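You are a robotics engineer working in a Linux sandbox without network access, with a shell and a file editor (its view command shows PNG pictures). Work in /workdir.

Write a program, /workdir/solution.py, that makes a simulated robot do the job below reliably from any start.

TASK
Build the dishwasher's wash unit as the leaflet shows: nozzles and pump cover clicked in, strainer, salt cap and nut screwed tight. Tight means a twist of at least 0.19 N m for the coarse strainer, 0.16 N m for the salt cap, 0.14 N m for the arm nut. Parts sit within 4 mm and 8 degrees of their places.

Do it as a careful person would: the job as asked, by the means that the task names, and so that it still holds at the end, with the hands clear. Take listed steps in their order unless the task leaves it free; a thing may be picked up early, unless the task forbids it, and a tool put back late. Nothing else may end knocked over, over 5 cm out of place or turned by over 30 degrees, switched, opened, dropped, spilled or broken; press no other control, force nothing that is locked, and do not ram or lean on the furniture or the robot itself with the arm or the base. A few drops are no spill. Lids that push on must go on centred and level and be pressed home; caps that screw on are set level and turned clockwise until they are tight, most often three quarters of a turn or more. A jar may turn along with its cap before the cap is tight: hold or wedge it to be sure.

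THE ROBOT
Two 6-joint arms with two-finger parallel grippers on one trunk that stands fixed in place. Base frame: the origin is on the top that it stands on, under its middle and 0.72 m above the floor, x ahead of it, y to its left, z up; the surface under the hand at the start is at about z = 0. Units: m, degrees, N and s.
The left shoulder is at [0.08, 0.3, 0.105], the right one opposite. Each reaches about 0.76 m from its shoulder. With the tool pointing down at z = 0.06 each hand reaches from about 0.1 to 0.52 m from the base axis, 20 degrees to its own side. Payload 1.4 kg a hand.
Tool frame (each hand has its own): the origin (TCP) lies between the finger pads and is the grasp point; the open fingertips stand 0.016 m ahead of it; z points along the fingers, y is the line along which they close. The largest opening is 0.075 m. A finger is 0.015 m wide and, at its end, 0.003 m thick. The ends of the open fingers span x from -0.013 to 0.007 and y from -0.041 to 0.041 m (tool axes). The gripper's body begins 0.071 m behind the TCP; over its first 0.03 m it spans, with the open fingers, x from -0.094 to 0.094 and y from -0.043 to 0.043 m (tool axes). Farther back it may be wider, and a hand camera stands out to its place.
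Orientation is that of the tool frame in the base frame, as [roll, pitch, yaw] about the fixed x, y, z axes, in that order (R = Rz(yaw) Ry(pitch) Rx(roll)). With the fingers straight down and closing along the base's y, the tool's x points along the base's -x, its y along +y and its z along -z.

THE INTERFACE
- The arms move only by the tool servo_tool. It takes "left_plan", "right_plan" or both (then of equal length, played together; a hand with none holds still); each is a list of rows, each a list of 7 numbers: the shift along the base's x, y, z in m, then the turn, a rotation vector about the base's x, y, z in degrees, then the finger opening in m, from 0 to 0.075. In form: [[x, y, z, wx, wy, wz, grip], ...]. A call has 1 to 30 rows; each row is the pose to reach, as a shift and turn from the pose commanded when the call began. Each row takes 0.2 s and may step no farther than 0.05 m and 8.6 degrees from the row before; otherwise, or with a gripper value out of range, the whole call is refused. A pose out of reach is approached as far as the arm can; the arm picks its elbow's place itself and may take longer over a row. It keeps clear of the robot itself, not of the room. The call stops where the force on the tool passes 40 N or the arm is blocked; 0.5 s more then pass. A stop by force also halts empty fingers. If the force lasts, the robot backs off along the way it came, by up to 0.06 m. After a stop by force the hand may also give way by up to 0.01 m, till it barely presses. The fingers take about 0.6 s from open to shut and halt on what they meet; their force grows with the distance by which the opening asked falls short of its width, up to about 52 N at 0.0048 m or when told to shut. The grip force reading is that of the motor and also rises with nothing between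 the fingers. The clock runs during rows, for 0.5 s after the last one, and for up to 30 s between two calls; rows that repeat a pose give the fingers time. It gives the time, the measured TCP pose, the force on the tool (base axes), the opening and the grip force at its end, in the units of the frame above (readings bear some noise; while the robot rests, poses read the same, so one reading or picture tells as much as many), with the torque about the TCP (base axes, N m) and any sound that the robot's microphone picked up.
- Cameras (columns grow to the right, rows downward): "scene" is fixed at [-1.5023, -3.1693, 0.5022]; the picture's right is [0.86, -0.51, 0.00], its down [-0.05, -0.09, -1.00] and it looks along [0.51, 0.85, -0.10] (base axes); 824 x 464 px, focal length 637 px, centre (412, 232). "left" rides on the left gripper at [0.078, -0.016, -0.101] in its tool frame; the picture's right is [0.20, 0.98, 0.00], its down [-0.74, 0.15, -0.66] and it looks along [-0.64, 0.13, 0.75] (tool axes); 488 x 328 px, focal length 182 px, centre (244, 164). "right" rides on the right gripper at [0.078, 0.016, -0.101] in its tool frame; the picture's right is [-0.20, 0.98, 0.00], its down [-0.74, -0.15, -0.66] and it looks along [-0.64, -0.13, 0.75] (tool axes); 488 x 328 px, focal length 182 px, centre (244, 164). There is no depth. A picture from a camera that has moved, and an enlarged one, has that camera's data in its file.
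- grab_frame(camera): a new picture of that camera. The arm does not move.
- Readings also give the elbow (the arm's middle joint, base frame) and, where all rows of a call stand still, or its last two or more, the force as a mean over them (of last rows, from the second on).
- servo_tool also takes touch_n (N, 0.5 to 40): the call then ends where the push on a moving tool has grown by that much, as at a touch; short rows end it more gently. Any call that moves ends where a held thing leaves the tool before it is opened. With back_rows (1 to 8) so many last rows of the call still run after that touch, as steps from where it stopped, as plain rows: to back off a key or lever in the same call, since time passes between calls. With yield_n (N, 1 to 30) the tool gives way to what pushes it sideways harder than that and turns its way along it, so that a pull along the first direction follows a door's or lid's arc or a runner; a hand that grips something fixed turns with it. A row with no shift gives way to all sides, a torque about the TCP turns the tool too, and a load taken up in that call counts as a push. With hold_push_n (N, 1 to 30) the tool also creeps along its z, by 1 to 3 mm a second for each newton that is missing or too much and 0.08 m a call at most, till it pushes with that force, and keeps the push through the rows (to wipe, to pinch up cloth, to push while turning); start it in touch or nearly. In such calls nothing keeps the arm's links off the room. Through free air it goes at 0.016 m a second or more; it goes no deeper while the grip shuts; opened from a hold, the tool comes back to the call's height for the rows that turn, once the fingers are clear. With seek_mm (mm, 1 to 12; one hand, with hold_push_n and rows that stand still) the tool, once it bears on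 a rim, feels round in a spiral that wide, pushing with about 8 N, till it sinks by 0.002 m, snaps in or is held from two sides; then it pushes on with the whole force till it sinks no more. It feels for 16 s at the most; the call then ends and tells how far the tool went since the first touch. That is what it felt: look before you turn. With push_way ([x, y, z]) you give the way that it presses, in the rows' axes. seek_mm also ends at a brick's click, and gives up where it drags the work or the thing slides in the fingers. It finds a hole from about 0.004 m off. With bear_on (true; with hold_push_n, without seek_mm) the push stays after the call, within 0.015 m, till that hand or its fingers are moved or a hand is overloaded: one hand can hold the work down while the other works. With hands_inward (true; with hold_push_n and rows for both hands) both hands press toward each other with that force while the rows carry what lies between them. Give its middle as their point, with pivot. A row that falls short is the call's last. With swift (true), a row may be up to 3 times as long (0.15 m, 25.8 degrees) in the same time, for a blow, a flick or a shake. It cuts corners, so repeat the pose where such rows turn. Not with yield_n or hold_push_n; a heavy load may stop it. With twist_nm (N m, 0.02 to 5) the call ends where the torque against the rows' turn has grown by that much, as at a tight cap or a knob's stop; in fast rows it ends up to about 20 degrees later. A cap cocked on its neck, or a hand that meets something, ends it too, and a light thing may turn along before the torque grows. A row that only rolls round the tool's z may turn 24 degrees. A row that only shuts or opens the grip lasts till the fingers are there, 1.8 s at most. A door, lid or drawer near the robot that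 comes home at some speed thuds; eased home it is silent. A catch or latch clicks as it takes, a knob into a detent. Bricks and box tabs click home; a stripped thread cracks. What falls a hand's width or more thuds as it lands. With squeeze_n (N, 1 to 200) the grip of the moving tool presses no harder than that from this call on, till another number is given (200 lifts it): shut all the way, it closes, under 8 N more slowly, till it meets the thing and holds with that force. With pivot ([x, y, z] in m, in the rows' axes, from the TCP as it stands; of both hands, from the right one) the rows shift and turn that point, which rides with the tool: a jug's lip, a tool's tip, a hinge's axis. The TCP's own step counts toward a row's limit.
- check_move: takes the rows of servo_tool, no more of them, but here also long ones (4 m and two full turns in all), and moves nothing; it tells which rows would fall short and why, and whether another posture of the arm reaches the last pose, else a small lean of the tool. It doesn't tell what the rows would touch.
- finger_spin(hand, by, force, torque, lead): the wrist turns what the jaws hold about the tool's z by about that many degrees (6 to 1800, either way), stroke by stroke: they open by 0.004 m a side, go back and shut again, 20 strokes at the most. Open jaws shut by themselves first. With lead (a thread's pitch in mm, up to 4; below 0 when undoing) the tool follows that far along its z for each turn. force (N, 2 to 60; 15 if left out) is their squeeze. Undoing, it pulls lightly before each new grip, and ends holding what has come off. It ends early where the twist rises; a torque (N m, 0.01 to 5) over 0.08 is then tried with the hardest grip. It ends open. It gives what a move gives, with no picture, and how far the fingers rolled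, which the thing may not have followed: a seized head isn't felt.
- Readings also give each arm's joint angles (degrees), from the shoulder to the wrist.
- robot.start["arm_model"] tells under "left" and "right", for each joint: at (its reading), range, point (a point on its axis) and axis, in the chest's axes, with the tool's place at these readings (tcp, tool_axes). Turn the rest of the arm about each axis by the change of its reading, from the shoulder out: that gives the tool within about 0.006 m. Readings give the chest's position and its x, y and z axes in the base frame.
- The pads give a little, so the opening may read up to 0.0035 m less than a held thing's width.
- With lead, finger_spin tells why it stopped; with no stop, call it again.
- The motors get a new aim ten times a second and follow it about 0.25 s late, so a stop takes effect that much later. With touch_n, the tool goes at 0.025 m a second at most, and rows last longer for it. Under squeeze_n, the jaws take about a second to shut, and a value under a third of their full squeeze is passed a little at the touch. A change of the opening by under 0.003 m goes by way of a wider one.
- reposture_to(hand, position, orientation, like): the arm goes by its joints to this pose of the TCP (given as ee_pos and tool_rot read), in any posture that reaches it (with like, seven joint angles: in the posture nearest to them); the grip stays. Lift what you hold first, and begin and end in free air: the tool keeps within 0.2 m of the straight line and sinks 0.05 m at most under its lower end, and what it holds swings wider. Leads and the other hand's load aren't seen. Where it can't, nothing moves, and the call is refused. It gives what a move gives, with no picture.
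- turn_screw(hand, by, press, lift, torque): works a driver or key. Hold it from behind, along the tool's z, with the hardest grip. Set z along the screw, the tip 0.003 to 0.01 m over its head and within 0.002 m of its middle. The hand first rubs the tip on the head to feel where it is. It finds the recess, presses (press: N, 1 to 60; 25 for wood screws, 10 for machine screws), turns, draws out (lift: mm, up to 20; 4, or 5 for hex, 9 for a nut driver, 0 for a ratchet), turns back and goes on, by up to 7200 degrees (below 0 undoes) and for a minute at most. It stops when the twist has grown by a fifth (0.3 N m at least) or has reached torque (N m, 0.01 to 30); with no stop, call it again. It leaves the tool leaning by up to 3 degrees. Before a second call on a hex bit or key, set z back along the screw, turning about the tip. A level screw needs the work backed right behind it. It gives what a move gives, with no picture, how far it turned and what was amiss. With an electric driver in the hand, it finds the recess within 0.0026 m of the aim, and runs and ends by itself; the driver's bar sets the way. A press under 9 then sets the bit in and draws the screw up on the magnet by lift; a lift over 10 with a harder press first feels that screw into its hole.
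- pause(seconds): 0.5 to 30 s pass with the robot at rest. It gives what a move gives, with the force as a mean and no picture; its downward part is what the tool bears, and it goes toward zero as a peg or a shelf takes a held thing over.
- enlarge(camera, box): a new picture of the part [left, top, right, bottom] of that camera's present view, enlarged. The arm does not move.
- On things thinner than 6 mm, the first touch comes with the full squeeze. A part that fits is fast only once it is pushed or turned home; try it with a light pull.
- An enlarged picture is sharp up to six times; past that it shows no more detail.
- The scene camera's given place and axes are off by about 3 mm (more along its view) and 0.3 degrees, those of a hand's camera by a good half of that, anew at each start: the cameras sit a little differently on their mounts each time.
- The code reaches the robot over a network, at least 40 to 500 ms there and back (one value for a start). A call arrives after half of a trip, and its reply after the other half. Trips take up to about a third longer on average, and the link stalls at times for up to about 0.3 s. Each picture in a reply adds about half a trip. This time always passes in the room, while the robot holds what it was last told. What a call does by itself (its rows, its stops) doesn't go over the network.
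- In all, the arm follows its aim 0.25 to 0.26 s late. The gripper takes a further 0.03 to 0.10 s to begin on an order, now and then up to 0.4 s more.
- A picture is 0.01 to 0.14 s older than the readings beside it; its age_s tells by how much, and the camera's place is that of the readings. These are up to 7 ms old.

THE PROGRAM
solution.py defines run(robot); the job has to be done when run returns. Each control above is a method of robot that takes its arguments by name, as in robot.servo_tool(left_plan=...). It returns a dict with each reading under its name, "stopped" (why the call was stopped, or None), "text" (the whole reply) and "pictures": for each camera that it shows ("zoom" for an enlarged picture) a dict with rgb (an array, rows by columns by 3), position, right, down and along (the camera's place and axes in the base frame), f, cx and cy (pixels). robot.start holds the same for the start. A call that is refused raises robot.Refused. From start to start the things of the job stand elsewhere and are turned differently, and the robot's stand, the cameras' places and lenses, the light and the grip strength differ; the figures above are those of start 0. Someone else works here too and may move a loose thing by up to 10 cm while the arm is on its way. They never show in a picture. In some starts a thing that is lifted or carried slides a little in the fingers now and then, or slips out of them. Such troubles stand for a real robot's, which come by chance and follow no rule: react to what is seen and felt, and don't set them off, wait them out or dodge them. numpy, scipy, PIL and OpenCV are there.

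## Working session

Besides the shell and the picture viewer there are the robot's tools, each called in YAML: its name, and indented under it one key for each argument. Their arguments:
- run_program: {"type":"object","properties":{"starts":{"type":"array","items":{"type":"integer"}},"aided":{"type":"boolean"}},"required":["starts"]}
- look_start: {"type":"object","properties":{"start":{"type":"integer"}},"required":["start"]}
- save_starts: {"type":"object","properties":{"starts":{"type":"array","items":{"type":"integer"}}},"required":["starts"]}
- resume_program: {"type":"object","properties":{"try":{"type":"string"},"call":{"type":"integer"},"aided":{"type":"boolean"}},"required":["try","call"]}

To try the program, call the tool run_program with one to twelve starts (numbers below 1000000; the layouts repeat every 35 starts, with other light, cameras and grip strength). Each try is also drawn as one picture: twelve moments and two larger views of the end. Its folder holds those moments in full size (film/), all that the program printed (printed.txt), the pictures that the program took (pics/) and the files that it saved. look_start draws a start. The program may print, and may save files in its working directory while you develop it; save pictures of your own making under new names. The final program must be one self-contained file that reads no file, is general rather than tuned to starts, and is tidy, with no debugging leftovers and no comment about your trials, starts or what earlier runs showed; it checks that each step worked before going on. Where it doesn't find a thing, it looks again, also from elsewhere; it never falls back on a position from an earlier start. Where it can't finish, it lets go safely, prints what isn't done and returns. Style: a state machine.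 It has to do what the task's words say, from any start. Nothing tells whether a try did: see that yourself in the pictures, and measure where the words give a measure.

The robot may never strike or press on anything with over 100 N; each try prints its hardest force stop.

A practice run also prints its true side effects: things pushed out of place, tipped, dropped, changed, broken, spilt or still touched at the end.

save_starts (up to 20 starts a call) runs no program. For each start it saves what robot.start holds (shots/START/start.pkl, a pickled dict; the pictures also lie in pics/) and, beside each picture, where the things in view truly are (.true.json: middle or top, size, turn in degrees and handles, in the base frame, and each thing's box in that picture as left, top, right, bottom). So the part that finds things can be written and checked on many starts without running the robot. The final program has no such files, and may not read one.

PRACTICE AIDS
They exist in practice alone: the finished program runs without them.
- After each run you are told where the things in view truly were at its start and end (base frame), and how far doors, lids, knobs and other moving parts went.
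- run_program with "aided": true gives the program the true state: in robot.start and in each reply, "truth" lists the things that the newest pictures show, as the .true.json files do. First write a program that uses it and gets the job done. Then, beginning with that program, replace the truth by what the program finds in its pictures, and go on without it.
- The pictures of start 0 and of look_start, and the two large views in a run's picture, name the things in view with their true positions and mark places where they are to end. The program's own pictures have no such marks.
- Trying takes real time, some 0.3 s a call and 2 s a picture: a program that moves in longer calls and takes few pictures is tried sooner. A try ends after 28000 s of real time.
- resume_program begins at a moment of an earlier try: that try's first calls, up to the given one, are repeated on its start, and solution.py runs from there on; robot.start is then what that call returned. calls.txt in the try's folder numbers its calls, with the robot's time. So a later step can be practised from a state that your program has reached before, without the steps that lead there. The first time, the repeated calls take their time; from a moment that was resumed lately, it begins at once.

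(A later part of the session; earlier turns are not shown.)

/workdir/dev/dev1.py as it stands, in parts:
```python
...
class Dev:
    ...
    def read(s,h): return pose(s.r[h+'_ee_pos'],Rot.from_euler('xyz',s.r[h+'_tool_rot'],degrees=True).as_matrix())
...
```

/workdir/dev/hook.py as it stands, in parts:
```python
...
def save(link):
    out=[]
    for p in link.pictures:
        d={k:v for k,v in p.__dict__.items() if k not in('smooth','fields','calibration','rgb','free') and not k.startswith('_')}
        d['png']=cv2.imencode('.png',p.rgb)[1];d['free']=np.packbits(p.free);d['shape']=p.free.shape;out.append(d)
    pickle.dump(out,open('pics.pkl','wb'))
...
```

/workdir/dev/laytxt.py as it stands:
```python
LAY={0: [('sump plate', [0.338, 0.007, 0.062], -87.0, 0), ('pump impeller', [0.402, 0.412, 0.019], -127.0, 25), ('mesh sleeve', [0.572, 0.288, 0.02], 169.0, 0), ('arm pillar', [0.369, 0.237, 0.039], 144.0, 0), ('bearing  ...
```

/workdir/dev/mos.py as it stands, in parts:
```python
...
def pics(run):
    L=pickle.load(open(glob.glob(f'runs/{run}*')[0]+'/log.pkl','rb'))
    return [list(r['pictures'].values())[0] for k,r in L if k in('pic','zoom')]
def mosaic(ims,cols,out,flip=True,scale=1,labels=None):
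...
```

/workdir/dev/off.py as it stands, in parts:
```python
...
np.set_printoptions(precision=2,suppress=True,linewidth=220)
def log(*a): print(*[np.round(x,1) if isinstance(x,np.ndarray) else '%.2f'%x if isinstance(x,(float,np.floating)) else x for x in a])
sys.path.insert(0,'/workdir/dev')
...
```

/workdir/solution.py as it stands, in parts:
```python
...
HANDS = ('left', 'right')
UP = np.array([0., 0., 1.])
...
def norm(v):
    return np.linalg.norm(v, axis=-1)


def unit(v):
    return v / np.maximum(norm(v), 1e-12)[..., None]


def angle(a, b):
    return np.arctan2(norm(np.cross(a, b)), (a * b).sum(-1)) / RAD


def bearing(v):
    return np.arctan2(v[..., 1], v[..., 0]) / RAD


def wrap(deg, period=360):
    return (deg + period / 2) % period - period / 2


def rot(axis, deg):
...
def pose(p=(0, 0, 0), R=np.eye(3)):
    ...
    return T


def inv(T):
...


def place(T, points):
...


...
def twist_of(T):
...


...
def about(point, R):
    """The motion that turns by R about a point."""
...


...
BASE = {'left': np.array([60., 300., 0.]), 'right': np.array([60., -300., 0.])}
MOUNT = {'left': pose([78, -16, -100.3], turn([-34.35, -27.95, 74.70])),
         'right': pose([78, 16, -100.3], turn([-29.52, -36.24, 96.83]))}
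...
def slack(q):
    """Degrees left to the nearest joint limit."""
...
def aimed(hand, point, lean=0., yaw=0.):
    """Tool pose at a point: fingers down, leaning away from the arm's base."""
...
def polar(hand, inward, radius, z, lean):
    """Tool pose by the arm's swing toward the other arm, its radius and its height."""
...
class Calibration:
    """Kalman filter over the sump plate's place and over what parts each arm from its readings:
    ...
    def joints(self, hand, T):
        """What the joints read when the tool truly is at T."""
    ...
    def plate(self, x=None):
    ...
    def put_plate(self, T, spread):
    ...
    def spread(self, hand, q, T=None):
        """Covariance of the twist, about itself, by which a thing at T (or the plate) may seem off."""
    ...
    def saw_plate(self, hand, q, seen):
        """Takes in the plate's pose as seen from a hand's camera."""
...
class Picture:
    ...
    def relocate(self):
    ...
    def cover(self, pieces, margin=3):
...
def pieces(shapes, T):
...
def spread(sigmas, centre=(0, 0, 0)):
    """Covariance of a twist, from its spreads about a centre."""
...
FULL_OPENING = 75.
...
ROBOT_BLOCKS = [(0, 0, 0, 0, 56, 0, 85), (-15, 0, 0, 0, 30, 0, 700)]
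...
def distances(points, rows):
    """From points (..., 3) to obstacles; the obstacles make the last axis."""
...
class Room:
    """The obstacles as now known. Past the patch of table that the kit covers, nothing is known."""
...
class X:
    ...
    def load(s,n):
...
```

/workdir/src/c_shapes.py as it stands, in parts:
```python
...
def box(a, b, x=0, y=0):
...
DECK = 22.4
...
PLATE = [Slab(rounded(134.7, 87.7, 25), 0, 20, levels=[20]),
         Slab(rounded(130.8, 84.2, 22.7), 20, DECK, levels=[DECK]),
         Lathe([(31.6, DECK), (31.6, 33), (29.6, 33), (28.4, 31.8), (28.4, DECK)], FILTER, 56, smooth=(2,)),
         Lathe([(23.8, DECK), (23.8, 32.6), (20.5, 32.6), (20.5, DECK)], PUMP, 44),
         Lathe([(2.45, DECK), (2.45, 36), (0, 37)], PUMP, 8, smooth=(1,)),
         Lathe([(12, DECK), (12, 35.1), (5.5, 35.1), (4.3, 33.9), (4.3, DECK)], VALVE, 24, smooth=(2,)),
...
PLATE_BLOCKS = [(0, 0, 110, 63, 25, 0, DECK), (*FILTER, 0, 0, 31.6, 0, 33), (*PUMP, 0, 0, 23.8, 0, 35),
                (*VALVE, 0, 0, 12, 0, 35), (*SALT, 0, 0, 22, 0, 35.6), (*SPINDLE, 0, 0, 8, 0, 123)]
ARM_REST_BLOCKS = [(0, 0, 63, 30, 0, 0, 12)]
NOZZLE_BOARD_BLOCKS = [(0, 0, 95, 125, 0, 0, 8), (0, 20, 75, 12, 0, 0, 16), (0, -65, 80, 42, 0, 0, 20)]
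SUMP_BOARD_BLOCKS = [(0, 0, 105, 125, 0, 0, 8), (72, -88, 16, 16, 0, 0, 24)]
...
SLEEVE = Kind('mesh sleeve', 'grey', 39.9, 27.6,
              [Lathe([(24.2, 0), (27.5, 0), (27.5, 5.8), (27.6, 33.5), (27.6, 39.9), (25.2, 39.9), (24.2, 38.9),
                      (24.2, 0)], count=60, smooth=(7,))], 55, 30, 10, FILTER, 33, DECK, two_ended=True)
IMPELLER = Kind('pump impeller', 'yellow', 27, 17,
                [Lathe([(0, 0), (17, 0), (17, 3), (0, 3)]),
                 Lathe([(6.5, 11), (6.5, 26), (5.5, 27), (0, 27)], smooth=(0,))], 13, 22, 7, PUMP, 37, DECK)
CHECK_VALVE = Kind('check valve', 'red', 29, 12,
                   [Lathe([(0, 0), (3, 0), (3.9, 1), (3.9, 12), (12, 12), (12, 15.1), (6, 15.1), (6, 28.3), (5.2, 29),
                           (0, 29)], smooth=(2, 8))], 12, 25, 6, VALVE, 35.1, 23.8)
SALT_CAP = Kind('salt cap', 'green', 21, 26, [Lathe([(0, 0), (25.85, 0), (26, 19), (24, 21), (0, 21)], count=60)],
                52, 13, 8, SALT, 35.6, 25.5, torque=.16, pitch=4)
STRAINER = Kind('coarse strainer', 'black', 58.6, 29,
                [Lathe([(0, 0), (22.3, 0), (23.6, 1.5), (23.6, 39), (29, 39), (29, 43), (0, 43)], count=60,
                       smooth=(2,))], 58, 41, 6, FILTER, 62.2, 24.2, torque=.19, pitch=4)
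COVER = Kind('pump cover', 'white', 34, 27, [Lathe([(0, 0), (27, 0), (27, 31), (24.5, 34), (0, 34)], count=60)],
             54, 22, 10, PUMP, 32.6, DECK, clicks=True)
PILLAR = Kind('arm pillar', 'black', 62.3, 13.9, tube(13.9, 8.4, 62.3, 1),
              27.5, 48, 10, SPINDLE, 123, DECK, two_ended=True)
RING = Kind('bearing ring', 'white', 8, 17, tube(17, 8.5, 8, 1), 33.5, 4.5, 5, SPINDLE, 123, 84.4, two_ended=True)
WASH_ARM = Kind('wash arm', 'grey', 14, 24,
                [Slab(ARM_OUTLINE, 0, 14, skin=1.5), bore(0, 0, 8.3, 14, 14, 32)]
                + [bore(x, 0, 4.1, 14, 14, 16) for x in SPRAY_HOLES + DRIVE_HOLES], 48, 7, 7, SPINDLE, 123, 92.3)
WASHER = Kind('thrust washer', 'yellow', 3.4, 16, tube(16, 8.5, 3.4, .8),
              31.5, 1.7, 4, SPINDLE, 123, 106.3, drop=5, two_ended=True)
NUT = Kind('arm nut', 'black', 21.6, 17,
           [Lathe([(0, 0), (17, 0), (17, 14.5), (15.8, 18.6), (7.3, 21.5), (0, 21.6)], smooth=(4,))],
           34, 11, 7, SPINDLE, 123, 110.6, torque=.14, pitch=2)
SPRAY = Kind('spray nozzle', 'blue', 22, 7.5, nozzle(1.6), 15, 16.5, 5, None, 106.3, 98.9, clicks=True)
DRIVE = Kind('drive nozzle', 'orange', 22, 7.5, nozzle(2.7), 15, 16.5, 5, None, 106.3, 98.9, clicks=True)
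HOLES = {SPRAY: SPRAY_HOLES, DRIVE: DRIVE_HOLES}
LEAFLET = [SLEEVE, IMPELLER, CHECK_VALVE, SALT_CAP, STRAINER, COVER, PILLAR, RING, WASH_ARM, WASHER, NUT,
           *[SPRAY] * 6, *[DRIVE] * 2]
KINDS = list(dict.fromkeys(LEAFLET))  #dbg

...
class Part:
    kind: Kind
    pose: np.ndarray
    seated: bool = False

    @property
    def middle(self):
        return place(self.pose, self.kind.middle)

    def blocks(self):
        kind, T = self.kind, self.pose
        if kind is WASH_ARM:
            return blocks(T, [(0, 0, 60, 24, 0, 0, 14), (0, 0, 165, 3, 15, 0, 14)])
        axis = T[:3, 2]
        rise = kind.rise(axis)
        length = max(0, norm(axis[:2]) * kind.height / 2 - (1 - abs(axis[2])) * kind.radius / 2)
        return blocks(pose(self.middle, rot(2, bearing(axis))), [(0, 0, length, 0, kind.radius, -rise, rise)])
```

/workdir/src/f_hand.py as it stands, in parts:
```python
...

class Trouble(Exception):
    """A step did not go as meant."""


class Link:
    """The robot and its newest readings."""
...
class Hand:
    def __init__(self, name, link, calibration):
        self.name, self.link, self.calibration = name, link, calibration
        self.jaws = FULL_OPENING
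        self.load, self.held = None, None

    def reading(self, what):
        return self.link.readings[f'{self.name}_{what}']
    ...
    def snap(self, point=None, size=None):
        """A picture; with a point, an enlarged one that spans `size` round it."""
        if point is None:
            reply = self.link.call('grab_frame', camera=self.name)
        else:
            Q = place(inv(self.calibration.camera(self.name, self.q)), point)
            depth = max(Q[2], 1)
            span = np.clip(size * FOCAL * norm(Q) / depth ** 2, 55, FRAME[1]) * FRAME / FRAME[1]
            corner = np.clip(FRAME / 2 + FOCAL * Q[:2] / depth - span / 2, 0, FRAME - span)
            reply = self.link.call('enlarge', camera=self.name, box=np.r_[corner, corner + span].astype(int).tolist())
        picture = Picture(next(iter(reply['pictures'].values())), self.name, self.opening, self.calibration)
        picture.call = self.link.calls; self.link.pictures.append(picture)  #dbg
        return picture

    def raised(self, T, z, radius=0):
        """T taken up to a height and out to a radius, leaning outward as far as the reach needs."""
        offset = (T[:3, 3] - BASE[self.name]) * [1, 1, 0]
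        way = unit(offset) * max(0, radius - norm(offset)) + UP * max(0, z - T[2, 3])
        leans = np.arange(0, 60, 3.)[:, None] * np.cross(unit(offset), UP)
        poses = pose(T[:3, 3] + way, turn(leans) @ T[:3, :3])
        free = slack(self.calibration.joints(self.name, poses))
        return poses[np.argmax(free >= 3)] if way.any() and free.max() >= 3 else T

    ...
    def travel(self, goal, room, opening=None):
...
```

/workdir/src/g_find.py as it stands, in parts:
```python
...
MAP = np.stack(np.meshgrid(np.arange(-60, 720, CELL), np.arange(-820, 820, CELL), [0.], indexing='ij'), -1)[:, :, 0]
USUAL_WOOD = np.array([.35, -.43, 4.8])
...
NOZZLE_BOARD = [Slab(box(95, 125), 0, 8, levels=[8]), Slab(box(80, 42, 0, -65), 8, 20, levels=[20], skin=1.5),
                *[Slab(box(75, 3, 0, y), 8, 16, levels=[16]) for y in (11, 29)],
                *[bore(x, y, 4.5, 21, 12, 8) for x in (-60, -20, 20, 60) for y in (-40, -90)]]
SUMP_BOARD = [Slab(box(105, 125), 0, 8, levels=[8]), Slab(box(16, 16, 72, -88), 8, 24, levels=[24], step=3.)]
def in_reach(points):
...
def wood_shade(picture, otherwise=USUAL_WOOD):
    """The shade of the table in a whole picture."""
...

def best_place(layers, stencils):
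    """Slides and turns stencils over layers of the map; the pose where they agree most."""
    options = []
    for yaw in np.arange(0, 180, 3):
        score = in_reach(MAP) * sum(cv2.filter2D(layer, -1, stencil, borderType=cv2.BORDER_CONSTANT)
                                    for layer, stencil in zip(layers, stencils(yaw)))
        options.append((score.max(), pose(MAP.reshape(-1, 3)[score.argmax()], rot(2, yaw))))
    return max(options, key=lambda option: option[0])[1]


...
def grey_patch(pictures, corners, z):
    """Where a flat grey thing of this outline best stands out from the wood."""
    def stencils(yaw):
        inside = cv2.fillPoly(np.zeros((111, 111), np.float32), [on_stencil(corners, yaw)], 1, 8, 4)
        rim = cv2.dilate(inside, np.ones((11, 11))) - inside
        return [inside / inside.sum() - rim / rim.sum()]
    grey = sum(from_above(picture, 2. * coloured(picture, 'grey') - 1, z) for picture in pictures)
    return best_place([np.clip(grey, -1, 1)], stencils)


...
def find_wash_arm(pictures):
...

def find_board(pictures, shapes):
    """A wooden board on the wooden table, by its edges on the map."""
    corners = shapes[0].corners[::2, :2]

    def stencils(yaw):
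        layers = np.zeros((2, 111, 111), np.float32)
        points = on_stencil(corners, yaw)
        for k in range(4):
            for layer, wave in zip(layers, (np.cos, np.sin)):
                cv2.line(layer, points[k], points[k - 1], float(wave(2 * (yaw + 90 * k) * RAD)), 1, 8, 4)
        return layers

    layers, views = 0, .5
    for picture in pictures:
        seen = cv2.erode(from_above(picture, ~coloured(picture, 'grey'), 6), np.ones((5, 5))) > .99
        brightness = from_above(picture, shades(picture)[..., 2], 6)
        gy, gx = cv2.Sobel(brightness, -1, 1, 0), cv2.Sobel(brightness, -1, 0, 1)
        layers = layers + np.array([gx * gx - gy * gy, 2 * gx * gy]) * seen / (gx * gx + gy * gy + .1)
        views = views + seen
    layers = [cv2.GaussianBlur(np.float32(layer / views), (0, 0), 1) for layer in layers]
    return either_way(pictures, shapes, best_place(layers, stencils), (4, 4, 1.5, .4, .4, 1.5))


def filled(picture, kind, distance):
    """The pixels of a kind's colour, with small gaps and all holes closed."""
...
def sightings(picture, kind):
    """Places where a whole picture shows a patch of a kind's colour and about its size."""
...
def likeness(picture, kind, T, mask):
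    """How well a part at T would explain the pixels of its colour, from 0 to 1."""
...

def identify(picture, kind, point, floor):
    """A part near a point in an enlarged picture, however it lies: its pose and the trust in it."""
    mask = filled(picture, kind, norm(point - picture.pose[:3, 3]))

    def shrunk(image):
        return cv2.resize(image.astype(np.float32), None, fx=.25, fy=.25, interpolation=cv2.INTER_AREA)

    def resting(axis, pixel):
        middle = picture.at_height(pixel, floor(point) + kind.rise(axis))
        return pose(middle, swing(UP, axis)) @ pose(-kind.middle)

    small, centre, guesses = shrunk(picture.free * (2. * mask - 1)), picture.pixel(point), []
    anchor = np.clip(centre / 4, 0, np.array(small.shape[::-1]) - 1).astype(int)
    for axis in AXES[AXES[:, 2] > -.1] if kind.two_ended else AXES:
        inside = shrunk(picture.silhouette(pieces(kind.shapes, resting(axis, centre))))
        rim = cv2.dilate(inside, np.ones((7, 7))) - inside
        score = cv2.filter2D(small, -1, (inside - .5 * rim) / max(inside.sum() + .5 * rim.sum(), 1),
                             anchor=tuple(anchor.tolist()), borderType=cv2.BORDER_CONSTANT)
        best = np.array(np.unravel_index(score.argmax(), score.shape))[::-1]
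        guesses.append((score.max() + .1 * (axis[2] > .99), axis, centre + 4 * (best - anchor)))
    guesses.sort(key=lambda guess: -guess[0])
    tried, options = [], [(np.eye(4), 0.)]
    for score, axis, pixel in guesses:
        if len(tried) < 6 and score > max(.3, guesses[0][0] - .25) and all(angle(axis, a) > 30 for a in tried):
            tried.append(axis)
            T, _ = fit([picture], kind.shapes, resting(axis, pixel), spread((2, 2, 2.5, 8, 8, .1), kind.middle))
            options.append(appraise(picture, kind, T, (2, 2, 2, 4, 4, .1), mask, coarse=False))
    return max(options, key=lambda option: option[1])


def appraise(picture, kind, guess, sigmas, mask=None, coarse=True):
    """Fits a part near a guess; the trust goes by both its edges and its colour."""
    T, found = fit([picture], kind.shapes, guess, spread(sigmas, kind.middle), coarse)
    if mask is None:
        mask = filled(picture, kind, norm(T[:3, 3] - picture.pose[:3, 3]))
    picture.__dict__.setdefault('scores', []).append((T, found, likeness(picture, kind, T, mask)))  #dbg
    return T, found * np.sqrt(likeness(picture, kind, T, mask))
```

```bash
cd /workdir && python - <<'E'
import re
s=open('src/c_shapes.py').read()
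s=s.replace("""    pose: np.ndarray
    seated: bool = False
""","""    pose: np.ndarray
    trust: float = 1.
    eye: np.ndarray = None  # from where it was seen
""")
s=s.replace("KINDS = list(dict.fromkeys(LEAFLET))  #dbg","SMALL_KINDS = [kind for kind in dict.fromkeys(LEAFLET) if kind is not WASH_ARM]")
s=s.replace("ARM_REST_BLOCKS = [(0, 0, 63, 30, 0, 0, 12)]","ARM_REST_BLOCKS = [(0, 0, 63, 30, 0, 0, 12)]\nLEAFLET_BLOCKS = [(170, 0, 95, 230, 0, 0, 270)]")
s=s.replace('''    def blocks(self):
        kind, T''','''    def pieces(self):
        return pieces(self.kind.shapes, self.pose)

    def overlaps(self, other):
        return norm(self.middle - other.middle) < .8 * (self.kind.radius + other.kind.radius)

    def blocks(self):
        kind, T''')
open('src/c_shapes.py','w').write(s)

s=open('src/f_hand.py').read()
s=s.replace("""        self.load, self.held = None, None
""","""        self.load, self.held = None, None
        self.wood = USUAL_WOOD
""")
s=s.replace("""self.opening, self.calibration)
        picture.call""","""self.opening, self.calibration)
        if point is None:
            self.wood = wood_shade(picture, self.wood)
        picture.wood = self.wood
        picture.call""")
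s=s.replace('''    def raised(self''','''    def watching(self, point, distance, elevation, yaw):
        """A tool pose, over everything on the table, that shows a point well; None if there is none."""
        R = rot(2, yaw) @ aimed(self.name, point, np.arange(-30, 80, 2.))[:, :3, :3]
        sight = R @ MOUNT[self.name][:3, :3] @ CLEAR_SIGHT
        poses = pose(point - distance * sight - R @ MOUNT[self.name][:3, 3], R)
        fit = (slack(self.calibration.joints(self.name, poses)) > 3) & (poses[:, 2, 3] > SAFE_HEIGHT)
        fit &= norm((poses[:, :3, 3] - BASE[self.name])[:, :2]) > 150
        return poses[fit][abs(angle(-sight[fit], UP) + elevation - 90).argmin()] if fit.any() else None

    def raised(self''')
s=s.replace('''class Trouble(''','''CLEAR_SIGHT = unit(np.array([0, -.49, 1]))  # in the camera's frame, away from the fingers
SAFE_HEIGHT = 165.


class Trouble(''')
open('src/f_hand.py','w').write(s)

s=open('src/g_find.py').read()
s=s.replace('''def best_place(layers, stencils):
    """Slides and turns stencils over layers of the map; the pose where they agree most."""
    options = []
    for yaw in np.arange(0, 180, 3):
        score = in_reach(MAP) * sum(''','''def best_place(layers, stencils, region):
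    """Slides and turns stencils over layers of the map; the pose in a region where they agree most."""
    options = []
    for yaw in np.arange(0, 180, 3):
        score = region * sum(''')
s=s.replace("sum(cv2.filter2D(layer, -1, stencil, borderType=cv2.BORDER_CONSTANT)\n                                    for","sum(cv2.filter2D(layer, -1, stencil, borderType=cv2.BORDER_CONSTANT)\n                             for")
s=s.replace("return best_place([np.clip(grey, -1, 1)], stencils)","return best_place([np.clip(grey, -1, 1)], stencils, in_reach(MAP))")
s=s.replace("def find_board(pictures, shapes):","def find_board(pictures, shapes, near):")
s=s.replace("best_place(layers, stencils), (4, 4","best_place(layers, stencils, norm(MAP - near) < 220), (4, 4")
s=s.replace("def identify(picture, kind, point, floor):","def identify(picture, kind, point, floor, depth=3):")
s=s.replace("floor(point) + kind.rise(axis)","floor + kind.rise(axis)")
s=s.replace("""            T, _ = fit([picture], kind.shapes, resting(axis, pixel), spread((2, 2, 2.5, 8, 8, .1), kind.middle))
            options.append(appraise(picture, kind, T, (2, 2, 2, 4, 4, .1), mask, coarse=False))
    return max(options, key=lambda option: option[1])
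""","""            part = appraise(picture, kind, resting(axis, pixel), (2, 2, 2, 8, 8, .1), depth, mask)
            options.append(appraise(picture, kind, part.pose, (2, 2, 2, 4, 4, .1), depth / 2, mask, coarse=False))
    return max(options, key=lambda part: part.trust)
""")
s=s.replace("tried, options = [], [(np.eye(4), 0.)]","tried, options = [], [Part(kind, pose(point), 0.)]")
s=s[:s.index('def appraise')]+'''def appraise(picture, kind, guess, sigmas, depth=0, mask=None, coarse=True):
    """Fits a part near a guess, `depth` more freely along the line of sight; trust goes by edges and colour."""
    eye = picture.pose[:3, 3]
    sight = place(inv(guess), eye) - kind.middle
    slide = np.r_[depth * unit(sight), 0, 0, 0]
    T, found = fit([picture], kind.shapes, guess, spread(sigmas, kind.middle) + np.outer(slide, slide), coarse)
    mask = filled(picture, kind, norm(sight)) if mask is None else mask
    picture.__dict__.setdefault('scores', []).append((kind.name, T, found, likeness(picture, kind, T, mask)))  #dbg
    if kind.two_ended and T[2, 2] < 0:
        T = T @ about(kind.middle, rot(0, 180))
    return Part(kind, T, found * np.sqrt(likeness(picture, kind, T, mask)), eye)
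'''
open('src/g_find.py','w').write(s)
E
cat > src/h_bench.py <<'E'
# ---------------------------------------------------------------- the workbench

VIEWS = {'left': [(-12, 250, 250, 22), (-12, 170, 175, 4), (30, 170, 175, 4), (80, 160, 175, 4),
                  (70, 200, 250, 22), (25, 250, 250, 22)],
         'right': [(-30, 250, 250, 22), (-65, 170, 175, 4), (-15, 170, 175, 4), (30, 170, 175, 4),
                   (80, 160, 175, 4), (15, 250, 250, 22)]}
PLATE_VIEWS = [(360, 50, 0), (300, 70, 0), (310, 65, 35), (310, 65, -35)]
BOARDS = [(SUMP_BOARD, SUMP_BOARD_BLOCKS, (SLEEVE, IMPELLER, CHECK_VALVE, SALT_CAP, STRAINER, COVER, PILLAR)),
          (NOZZLE_BOARD, NOZZLE_BOARD_BLOCKS, (RING, WASHER, NUT, SPRAY, DRIVE))]
UNSEEN_TABLE = [(400, 0, 300, 800, 0, 0, 125)]
SURE, LIKELY = .55, .33


class Bench:
    """The two hands, what stands on the table and what is built, and the looking that tells it."""

    def __init__(self, robot):
        self.link, self.calibration = Link(robot), Calibration()
        self.hands = [Hand(name, self.link, self.calibration) for name in HANDS]
        self.loose, self.built, self.arm_yaw = [], [], 0.
        self.boards, self.backdrop, self.patch = np.zeros((0, 8)), np.zeros((0, 8)), None

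    def seat(self, kind, hole=0):
        spun = pose(R=rot(2, self.arm_yaw if kind is WASH_ARM or kind in HOLES else 0))
        return self.calibration.plate() @ spun @ pose([*(kind.seat or (hole, 0)), kind.home])

    def fitted(self):
        return [Part(kind, self.seat(kind, hole)) for kind, hole in self.built]

    def missing(self, kind):
        known = [built for built, _ in self.built] + [part.kind for part in self.loose]
        return LEAFLET.count(kind) - known.count(kind)

    def floor(self, point):
        """The height of what a part at this point would lie on."""
        flats = np.vstack([self.boards, blocks(self.calibration.plate(), PLATE_BLOCKS[:1])])
        return flats[distances(point * [1, 1, 0], flats) < 0, 7].max(initial=0)

    def obstacles(self, without=()):
        """All that stands on the table, but for the parts or the built kinds named."""
        parts = [part for part in self.loose if part not in without]
        parts += [part for part in self.fitted() if part.kind not in without]
        return np.vstack([blocks(np.eye(4), ROBOT_BLOCKS), blocks(self.calibration.plate(), PLATE_BLOCKS),
                          self.boards, self.backdrop, *[part.blocks() for part in parts]])

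    def room(self, hand, *without):
        if self.patch is None:
            return Room(self.calibration, blocks(np.eye(4), ROBOT_BLOCKS + UNSEEN_TABLE), box(2e3, 2e3))
        other, = [other for other in self.hands if other is not hand]
        parked = self.parking(other)
        body = [blocks(pose(place(parked, point)), [(0, 0, 0, 0, radius, -rise, rise)])
                for point, radius, rise in (((0, 0, -10), 45, 28), ((0, 0, -120), 100, 70))]
        return Room(self.calibration, np.vstack([self.obstacles((hand.load, *without)), *body]), self.patch)

    def widen_patch(self):
        rows = np.vstack([blocks(np.eye(4), ROBOT_BLOCKS), blocks(self.calibration.plate(), PLATE_BLOCKS), self.boards,
                          *[part.blocks() for part in self.loose]])
        corners = [row[:2] + box(*(row[3:5] + row[5])) @ rot(2, -row[2])[:2, :2] for row in rows]
        self.patch = np.vstack(corners + ([] if self.patch is None else [self.patch]))

    def parking(self, hand):
        return polar(hand.name, *VIEWS[hand.name][0])

    def park(self, hand):
        if norm((self.parking(hand) - hand.tool)[:3, 3]) > 25:
            hand.travel(self.parking(hand), self.room(hand), None if hand.load else FULL_OPENING)

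    def go(self, hand, goal, opening=None):
        """Takes a hand to a pose, with the other one parked."""
        for other in self.hands:
            if other is not hand:
                self.park(other)
        hand.travel(goal, self.room(hand), opening)

    def view_from(self, hand, goal):
        self.go(hand, goal, None if hand.load else FULL_OPENING)
        picture = hand.snap()
        if hand.load:
            picture.cover(pieces(hand.load.kind.shapes, picture.tool @ hand.held))
        return picture

    def cover_unit(self, picture):
        picture.cover(pieces(PLATE, self.calibration.plate()) + [s for part in self.fitted() for s in part.pieces()])

    # -- the plate

    def find_plate(self, hands):
        """Looks for the plate as if its place were unknown."""
        for view in (30, 170, 175, 4), (25, 250, 250, 22), (80, 160, 175, 4), (55, 200, 250, 22):
            for hand in hands:
                picture = self.view_from(hand, polar(hand.name, *view))
                T, found = find_plate(picture)
                log('plate', hand.name, view, found, T[:3, 3], bearing(T[:, 0]))  #dbg
                if found > (.5 if self.built else .62):
                    self.calibration.put_plate(T, (40, 40, 10))
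                    self.calibration.saw_plate(hand.name, picture.q, inv(picture.pose) @ T)
                    return
        raise Trouble('the sump plate is not to be found')

    def sight_plate(self, picture):
        """Refines the calibration by a whole picture of the plate; whether the plate was there."""
        covariance = self.calibration.spread(picture.hand, picture.q) + spread((1, 1, 1, .2, .2, .2))
        T, _ = fit([picture], PLATE, self.calibration.plate(), covariance)
        T, found = fit([picture], PLATE, T, spread((3, 3, 3, 1, 1, 1)))
        log('sight', picture.hand, found, twist_of(inv(self.calibration.plate()) @ T))  #dbg
        if found > .6:
            self.calibration.saw_plate(picture.hand, picture.q, inv(picture.pose) @ T)
        return found > .6

    def calibrate(self, hand):
        """Views the plate from several sides; the pictures that showed it."""
        middle, shown = self.calibration.plate()[:3, 3] + UP * DECK, []
        for view in PLATE_VIEWS:
            goal = hand.watching(middle, *view)
            if goal is not None:
                picture = self.view_from(hand, goal)
                if not shown:
                    T, found = find_plate(picture)
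                    if found > .62:
                        self.calibration.saw_plate(hand.name, picture.q, inv(picture.pose) @ T)
                        shown.append(picture)
                elif self.sight_plate(picture):
                    shown.append(picture)
        return shown

    # -- loose parts

    def examine(self, hand, picture, kinds, finds):
        """Enlarges each patch of a whole picture that may be one of the kinds; adds what it shows to finds."""
        self.cover_unit(picture)
        zooms, eye = [], picture.pose[:3, 3]
        for kind in kinds:
            for point in sightings(picture, kind):
                if any(norm(part.middle - point) < part.kind.size / 2 + 12 for part in self.loose) or any(
                        norm(part.middle - point) < part.kind.size / 2 + 8 and part.trust > SURE
                        and norm(part.eye - point) < 1.4 * norm(eye - point) for part in finds):
                    continue
                zoom = next((zoom for spot, zoom in zooms if norm(spot - point) < 20), None)
                if zoom is None:
                    zoom = hand.snap(point, 1.3 * max(k.size for k in SMALL_KINDS if k.colour == kind.colour) + 25)
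                    self.cover_unit(zoom)
                    zooms.append((point, zoom))
                known = self.patch is not None
                part = identify(zoom, kind, point, self.floor(point) if known else 6, 4 if known else 10)
                zoom.__dict__.setdefault('asked', []).append((kind.name, point, part.pose, part.trust))  #dbg
                if part.trust > LIKELY:
                    finds.append(part)

    def adopt(self, finds):
        """Takes the most trusted finds as the missing parts."""
        for part in sorted(finds, key=lambda part: norm(part.eye - part.middle) / 1500 - part.trust):
            if self.missing(part.kind) and not any(part.overlaps(other) for other in self.loose):
                self.loose.append(part)

    def ground(self, part):
        """Slides a part along its line of sight till it lies on what is under it."""
        axis = part.pose[:3, 2]
        downhill = unit(axis * axis[2] - UP) * part.kind.radius * (norm(axis[:2]) > .15)
        for _ in range(2):
            sight = part.middle - part.eye
            gap = part.middle[2] - part.kind.rise(axis) - self.floor(part.middle + downhill)
            part.pose = pose(-sight * gap / sight[2]) @ part.pose

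    def survey(self, pictures):
        """Finds the parts, the wash arm on its rest with the leaflet behind it, and the boards."""
        finds = []
        for picture in pictures:
            picture.relocate()
            self.cover_unit(picture)
        for hand in self.hands[::-1]:
            for view in VIEWS[hand.name][::-1]:
                pictures.append(self.view_from(hand, polar(hand.name, *view)))
                self.examine(hand, pictures[-1], SMALL_KINDS, finds)
        self.adopt(finds)
        for picture in pictures:
            picture.cover([piece for part in self.loose for piece in part.pieces()])
        for shapes, rows, kinds in BOARDS:
            near = [part.middle for part in self.loose if part.kind in kinds]
            T, found = find_board(pictures, shapes, np.median(near, 0)) if near else (None, 0)
            log('board', found, T[:3, 3], bearing(T[:, 0]))  #dbg
            if found > .4:
                self.boards = np.vstack([self.boards, blocks(pose(T[:3, 3] * [1, 1, 0], T[:3, :3]), rows)])
        for part in self.loose:
            self.ground(part)
        T, found = find_wash_arm(pictures)
        log('arm', found, T[:3, 3], bearing(T[:, 0]))  #dbg
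        if found > .6:
            self.loose.append(Part(WASH_ARM, T, found))
            self.boards = np.vstack([self.boards, blocks(pose(T[:3, 3] * [1, 1, 0], T[:3, :3]), ARM_REST_BLOCKS)])
            self.backdrop = blocks(pose(T[:3, 3] * [1, 1, 0]), LEAFLET_BLOCKS)
        self.widen_patch()


E
cat > dev/s1.py <<'E'
def which(b):
    c=b.calibration.plate()
    return min(LAY,key=lambda n:norm(np.array(LAY[n][0][1][:2])*1e3-c[:2,3])+abs(wrap(LAY[n][0][2]-bearing(c[:,0]))))
def report(b):
    n=which(b);left=list(b.loose);o=[]
    for name,c,yaw,tilt in LAY[n]:
        c=np.array(c)*1e3;P=[p for p in left if p.kind.name==name]
        if name in [k.name for k in LEAFLET]:
            p=min(P,key=lambda p:norm(p.middle-c)) if P else None
            if p is None or norm(p.middle-c)>25: o.append('MISSED %s %s t%d'%(name,c,tilt));continue
            left.remove(p);t=angle(p.pose[:3,2],UP)
            if norm(p.middle-c)>5 or abs(t-tilt)>7 or p.trust<.5: o.append('%s %s t%d/%d q%.2f'%(name,(p.middle-c).round(),t,tilt,p.trust))
        elif name in('sump board','nozzle board'):
            B=b.boards[b.boards[:,3]==(105 if 'sump' in name else 95)]
            if not len(B) or norm(B[0,:2]-c[:2])>4 or abs(wrap(B[0,2]-yaw))>2: o.append('%s %s'%(name,(B[0,:3]-[*c[:2],yaw]).round() if len(B) else 'none'))
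    for p in left: o.append('extra %s %s q%.2f'%(p.kind.name,p.middle.round(),p.trust))
    print('L%d'%n,'pics',len(b.link.pictures),'cpu %.0f'%_time.process_time(),'; '.join(o))
def dump(b,tag):
    pickle.dump((b.calibration.x,b.calibration.P,b.link.calls,[(p.kind.name,p.pose,p.trust,p.eye) for p in b.loose],[(k.name,h) for k,h in b.built],b.arm_yaw,b.boards,b.backdrop,b.patch,[H.wood for H in b.hands]),open('state_%s.pkl'%tag,'wb'))
E
cat > dev/s2.py <<'E'
def run(robot):
    cv2.setNumThreads(1)
    b=Bench(robot)
    try:
        for h in b.hands: b.park(h)
        b.find_plate(b.hands)
        ps=[p for h in b.hands for p in b.calibrate(h)]
        b.survey(ps);dump(b,'0');report(b)
    finally: save(b.link)
E
cat > dev/mx.sh <<'E'
#!/bin/bash
cd /workdir; cat src/[a-z]_*.py dev/hook.py dev/laytxt.py dev/s1.py dev/$1.py > solution.py; python -c "exec(open('solution.py').read())"
E
sed -i 's/^KN=.*/KN={k.name:k for k in LEAFLET}/' dev/off.py; sed -i "s/^def log(\*a):$/def log(*a):/" dev/hook.py; dev/mx.sh s2
```

```text
(no output)
```

run_program:
  starts: [1,2,16]
  aided: true

```text
start 1: the program did not end by itself; ended at 367 s after 171 calls; force stops 0; side effects: none; picture: runs/032_start1/film.png
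truly, at the start (base frame, m): sump plate middle [0.248, -0.18, 0.062], turned 92.0 degrees; check valve middle [0.361, 0.254, 0.023], turned 83.0 degrees; pump impeller middle [0.326, 0.197, 0.022], turned 45.0 degrees; mesh sleeve middle [0.471, 0.263, 0.028], turned 95.0 degrees; arm pillar middle [0.209, 0.099, 0.024], turned -84.0 degrees; bearing ring middle [0.4, -0.39, 0.02], turned -90.0 degrees; wash arm middle [0.455, -0.12, 0.019], turned -85.0 degrees; thrust washer middle [0.4, -0.48, 0.018], turned -90.0 degrees; pump cover middle [0.419, 0.363, 0.017], turned 97.0 degrees; salt cap middle [0.157, 0.109, 0.011], turned 68.0 degrees; arm nut middle [0.315, -0.589, 0.011], turned -147.0 degrees; spray nozzle middle [0.371, -0.44, 0.015], turned 89.0 degrees; drive nozzle middle [0.483, -0.468, 0.019], turned -148.0 degrees; spray nozzle middle [0.382, -0.26, 0.011], turned 88.0 degrees; spray nozzle middle [0.451, -0.458, 0.019], turned -175.0 degrees; spray nozzle middle [0.492, -0.365, 0.019], turned 144.0 degrees
truly, at the end (base frame, m): sump plate middle [0.248, -0.18, 0.062], turned 92.0 degrees; check valve middle [0.361, 0.254, 0.023], turned 83.0 degrees; mesh sleeve middle [0.471, 0.263, 0.028], turned 95.0 degrees; arm pillar middle [0.209, 0.099, 0.024], turned -84.0 degrees; bearing ring middle [0.4, -0.39, 0.02], turned -90.0 degrees; wash arm middle [0.455, -0.12, 0.019], turned -85.0 degrees; thrust washer middle [0.4, -0.48, 0.018], turned -90.0 degrees; pump cover middle [0.419, 0.363, 0.017], turned 97.0 degrees; coarse strainer middle [0.582, 0.2, 0.03], turned 74.0 degrees; salt cap middle [0.157, 0.109, 0.011], turned 68.0 degrees; arm nut middle [0.315, -0.589, 0.011], turned -147.0 degrees; spray nozzle middle [0.541, -0.466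, 0.011], turned 133.0 degrees; spray nozzle middle [0.371, -0.44, 0.015], turned 89.0 degrees; drive nozzle middle [0.483, -0.468, 0.019], turned -148.0 degrees; spray nozzle middle [0.451, -0.458, 0.019], turned -175.0 degrees; spray nozzle middle [0.492, -0.365, 0.019], turned 144.0 degrees
 travel left cost 176.9 top 253
1|2 travel right cost 94.1 top 253
2|5 travel left cost 3.6 top 251
4|8 plate left (30, 170, 175, 4) 0.78 [ 248.6 -179.3   -8. ] 92.23
4|8 travel left cost 3.2 top 239
6|14 travel left cost 1.6 top 222
8|17 sight left 0.81 [ 0.5 -0.9 -1.   0.1 -0.1  0.2]
8|17 travel left cost 1.8 top 198
10|20 sight left 0.81 [-0.3  0.6  1.2 -0.5  0.1 -0.1]
10|20 travel left cost 1.1 top 198
12|24 sight left 0.81 [ 0.2  0.3 -0.4 -0.1  0.   0.1]
12|24 travel left cost 2.1 top 251
13|30 travel right cost 2.8 top 245
15|33 travel right cost 2.7 top 250
37|37 travel right cost 4.6 top 242
54|74 travel right cost 4.2 top 177
65|112 travel right cost 3.9 top 175
79|134 travel right cost 4.0 top 175
93|162 travel right cost 3.9 top 250
116|182 travel left cost 2.2 top 250
131|256 travel left cost 3.1 top 250
139|287 travel left cost 3.2 top 251
149|303 travel left cost 2.9 top 175
157|324 travel left cost 3.5 top 179
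166|340 travel left cost 2.6 top 250

start 2: the program did not end by itself; ended at 197 s after 121 calls; force stops 0; side effects: none; picture: runs/032_start2/film.png
truly, at the start (base frame, m): sump plate middle [0.235, 0.007, 0.062], turned -156.0 degrees; mesh sleeve middle [0.461, 0.459, 0.02], turned -70.0 degrees; arm pillar middle [0.333, 0.333, 0.039], turned 95.0 degrees; bearing ring middle [0.467, -0.317, 0.02], turned -88.0 degrees; wash arm middle [0.495, -0.02, 0.019], turned -87.0 degrees; thrust washer middle [0.47, -0.407, 0.018], turned -88.0 degrees; pump cover middle [0.497, 0.271, 0.025], turned 76.0 degrees; coarse strainer middle [0.426, 0.37, 0.038], turned -13.0 degrees; salt cap middle [0.312, 0.494, 0.011], turned -32.0 degrees; arm nut middle [0.584, -0.372, 0.016], turned -180.0 degrees; spray nozzle middle [0.409, -0.466, 0.011], turned 63.0 degrees; drive nozzle middle [0.309, -0.278, 0.011], turned -68.0 degrees; spray nozzle middle [0.292, -0.468, 0.011], turned -91.0 degrees; drive nozzle middle [0.484, -0.259, 0.011], turned -131.0 degrees; sump board middle [0.38, 0.285, 0.012], turned -90.0 degrees; nozzle board middle [0.448, -0.363, 0.01], turned -88.0 degrees
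truly, at the end (base frame, m): sump plate middle [0.235, 0.007, 0.062], turned -156.0 degrees; mesh sleeve middle [0.461, 0.459, 0.02], turned -70.0 degrees; arm pillar middle [0.333, 0.333, 0.039], turned 95.0 degrees; bearing ring middle [0.467, -0.317, 0.02], turned -88.0 degrees; wash arm middle [0.495, -0.02, 0.019], turned -87.0 degrees; thrust washer middle [0.47, -0.407, 0.018], turned -88.0 degrees; pump cover middle [0.497, 0.271, 0.025], turned 76.0 degrees; coarse strainer middle [0.426, 0.37, 0.038], turned -13.0 degrees; salt cap middle [0.312, 0.494, 0.011], turned -32.0 degrees; arm nut middle [0.584, -0.372, 0.016], turned -180.0 degrees; spray nozzle middle [0.541, -0.435, 0.019], turned -41.0 degrees; spray nozzle middle [0.409, -0.466, 0.011], turned 63.0 degrees; drive nozzle middle [0.309, -0.278, 0.011], turned -68.0 degrees; spray nozzle middle [0.292, -0.468, 0.011], turned -91.0 degrees; spray nozzle middle [0.289, -0.204, 0.011], turned 156.0 degrees; drive nozzle middle [0.484, -0.259, 0.011], turned -131.0 degrees
 travel left cost 161.3 top 252
1|2 travel right cost 106.1 top 253
2|5 travel left cost 3.6 top 239
4|8 plate left (30, 170, 175, 4) 0.92 [227.9  19.7 -10.1] -153.90
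4|8 travel left cost 3.3 top 239
6|12 travel left cost 3.2 top 227
8|16 sight left 0.81 [ 0.2 -0.5 -0.7 -0.3 -0.3  0.1]
8|16 travel left cost 1.9 top 210
10|18 sight left 0.84 [ 1.  -1.3  0.3 -0.1 -0.2 -0. ]
10|18 travel left cost 3.4 top 210
12|22 sight left 0.83 [ 1.4  1.7 -0.1  0.  -0.1  0. ]
12|22 travel left cost 5.1 top 250
13|26 travel right cost 2.2 top 247
15|29 travel right cost 2.2 top 234
17|33 sight right 0.75 [-0.5  1.4 -3.  -0.2 -0.4  0.1]
17|33 travel right cost 1.4 top 214
19|35 sight right 0.80 [ 0.   0.3 -0.1 -0.2 -0.1  0. ]
19|35 travel right cost 2.9 top 214
21|39 sight right 0.77 [-0.5 -1.2  0.4  0.1  0.2  0.3]
21|39 travel right cost 2.7 top 250
35|42 travel right cost 2.5 top 251
47|65 travel right cost 2.3 top 175
59|91 travel right cost 2.4 top 176
75|112 travel right cost 2.2 top 176
94|135 travel right cost 1.9 top 250
114|162 travel left cost 5.1 top 250

start 16: the program ran to its end; ended at 440 s after 180 calls; force stops 0; side effects: none; picture: runs/032_start16/film.png
truly, at the start (base frame, m): sump plate middle [0.292, -0.023, 0.062], turned 124.0 degrees; check valve middle [0.399, 0.293, 0.023], turned -13.0 degrees; mesh sleeve middle [0.221, 0.382, 0.02], turned 106.0 degrees; arm pillar middle [0.347, 0.438, 0.031], turned -118.0 degrees; bearing ring middle [0.4, -0.29, 0.02], turned -90.0 degrees; wash arm middle [0.509, -0.028, 0.019], turned -93.0 degrees; thrust washer middle [0.4, -0.38, 0.018], turned -90.0 degrees; pump cover middle [0.24, 0.299, 0.022], turned 13.0 degrees; coarse strainer middle [0.503, 0.384, 0.038], turned 57.0 degrees; salt cap middle [0.577, 0.276, 0.011], turned -116.0 degrees; arm nut middle [0.501, -0.265, 0.019], turned -41.0 degrees; spray nozzle middle [0.306, -0.493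, 0.011], turned -28.0 degrees; spray nozzle middle [0.451, -0.395, 0.019], turned 33.0 degrees; spray nozzle middle [0.442, -0.208, 0.011], turned 94.0 degrees; spray nozzle middle [0.529, -0.384, 0.011], turned 170.0 degrees; sump board middle [0.38, 0.285, 0.012], turned -90.0 degrees
truly, at the end (base frame, m): sump plate middle [0.292, -0.023, 0.062], turned 124.0 degrees; check valve middle [0.399, 0.293, 0.023], turned -13.0 degrees; mesh sleeve middle [0.221, 0.382, 0.02], turned 106.0 degrees; arm pillar middle [0.347, 0.438, 0.031], turned -118.0 degrees; bearing ring middle [0.4, -0.29, 0.02], turned -90.0 degrees; wash arm middle [0.509, -0.028, 0.019], turned -93.0 degrees; thrust washer middle [0.4, -0.38, 0.018], turned -90.0 degrees; pump cover middle [0.24, 0.299, 0.022], turned 13.0 degrees; coarse strainer middle [0.503, 0.384, 0.038], turned 57.0 degrees; salt cap middle [0.577, 0.276, 0.011], turned -116.0 degrees; arm nut middle [0.501, -0.265, 0.019], turned -41.0 degrees; spray nozzle middle [0.306, -0.493, 0.011], turned -28.0 degrees; spray nozzle middle [0.451, -0.395, 0.019], turned 33.0 degrees; spray nozzle middle [0.529, -0.384, 0.011], turned 170.0 degrees; tall hoop middle [0.3, -0.59, 0.064], turned -90.0 degrees; sump board middle [0.38, 0.285, 0.012], turned -90.0 degrees
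 travel left cost 274.2 top 253
1|2 travel right cost 54.8 top 253
2|5 travel left cost 3.6 top 239
4|8 plate left (30, 170, 175, 4) 0.76 [275.6 -15.6 -15.2] 123.97
4|8 travel left cost 3.2 top 239
6|13 travel left cost 1.7 top 225
8|17 sight left 0.78 [ 0.3 -1.5 -1.   0.2 -0.1  0.2]
8|17 travel left cost 1.5 top 210
10|20 sight left 0.80 [ 0.8 -0.7  0.6 -0.1 -0.1  0. ]
10|20 travel left cost 3.1 top 210
12|24 sight left 0.82 [-0.8  1.  -0.   0.1  0.   0.2]
12|24 travel left cost 3.9 top 250
13|29 travel right cost 2.8 top 249
15|32 travel right cost 1.4 top 228
17|36 sight right 0.81 [ 1.5  0.9 -5.   0.4 -0.1  0.1]
17|36 travel right cost 1.5 top 216
19|39 sight right 0.83 [-0.4  0.4 -0.6  0.1 -0.1 -0.1]
19|39 travel right cost 3.2 top 216
21|43 sight right 0.86 [ 0.  -0.6 -0.1  0.  -0.  -0.2]
21|43 travel right cost 2.8 top 250
39|47 travel right cost 1.5 top 250
55|82 travel right cost 1.4 top 175
68|119 travel right cost 1.3 top 175
81|145 travel right cost 1.2 top 176
94|172 travel right cost 1.1 top 250
110|196 travel left cost 3.8 top 251
126|218 travel left cost 1002.0 top 250
136|260 travel left cost 1001.8 top 251
145|286 travel left cost 3.8 top 175
156|311 travel left cost 4.1 top 175
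165|344 travel left cost 3.3 top 250
180|408 board 0.61 [379.3 284.2  -2.5] -90.45
180|408 board 0.78 [ 375.6 -340.7   -3.7] -90.65
180|408 arm 0.75 [498.1 -37.   15.9] 85.26
L16 pics 156 cpu 403 MISSED arm pillar [347. 438.  31.] t0; bearing ring [-7. -5.  0.] t0/0 q0.84; wash arm [-11.  -9.   4.] t2/0 q0.75; MISSED thrust washer [ 400. -380.   18.] t0; pump cover [-2.  1.  0.] t168/12 q0.95; salt cap [-6. -2. -0.] t179/0 q0.84; arm nut [-7. -5. -0.] t0/0 q0.81; spray nozzle [-9. -4.  0.] t0/0 q0.78; spray nozzle [-7. -6.  0.] t0/0 q0.78; spray nozzle [-7. -5.  0.] t1/0 q0.74; spray nozzle [-7. -6.  0.] t1/0 q0.82; pump impeller [ 2. 12. -0.] t1/0 q0.74; drive nozzle [-8. -2.  0.] t0/0 q0.69; nozzle board [-4. -6. -1.]; spray nozzle [-8. -2.  1.] t91/90 q0.71; drive nozzle [-8.  6.  1.] t172/180 q0.78; spray nozzle [-5.  4.  0.] t0/0 q0.79; extra arm pillar [  57. -208.   18.] q0.78
```

```bash
cd /workdir && ls runs/032_start1 runs/032_start16; dmesg 2>/dev/null | tail -3; python - <<'E'
exec(open('dev/off.py').read())
P=pickle.load(open('runs/032_start16/pics.pkl','rb'))
ims=[];lab=[]
for d in P:
    if 'asked' in d:
        im=cv2.imdecode(d['png'],1);ims.append(cv2.resize(im,None,fx=.33,fy=.33,interpolation=cv2.INTER_AREA));lab.append('%d '%d['call']+' '.join('%s%d'%(a[0].split()[1][:2],a[3]*10) for a in d['asked']))
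print(len(ims),sum(len(d.get('asked',[])) for d in P))
mosaic(ims,12,'pics/a.png',labels=lab)
E
```

```text
runs/032_start1:
calls.txt
film
film.png
pics
printed.txt
solution.py

runs/032_start16:
calls.txt
film
film.png
pics
pics.pkl
printed.txt
solution.py
state_0.pkl
135 184
```

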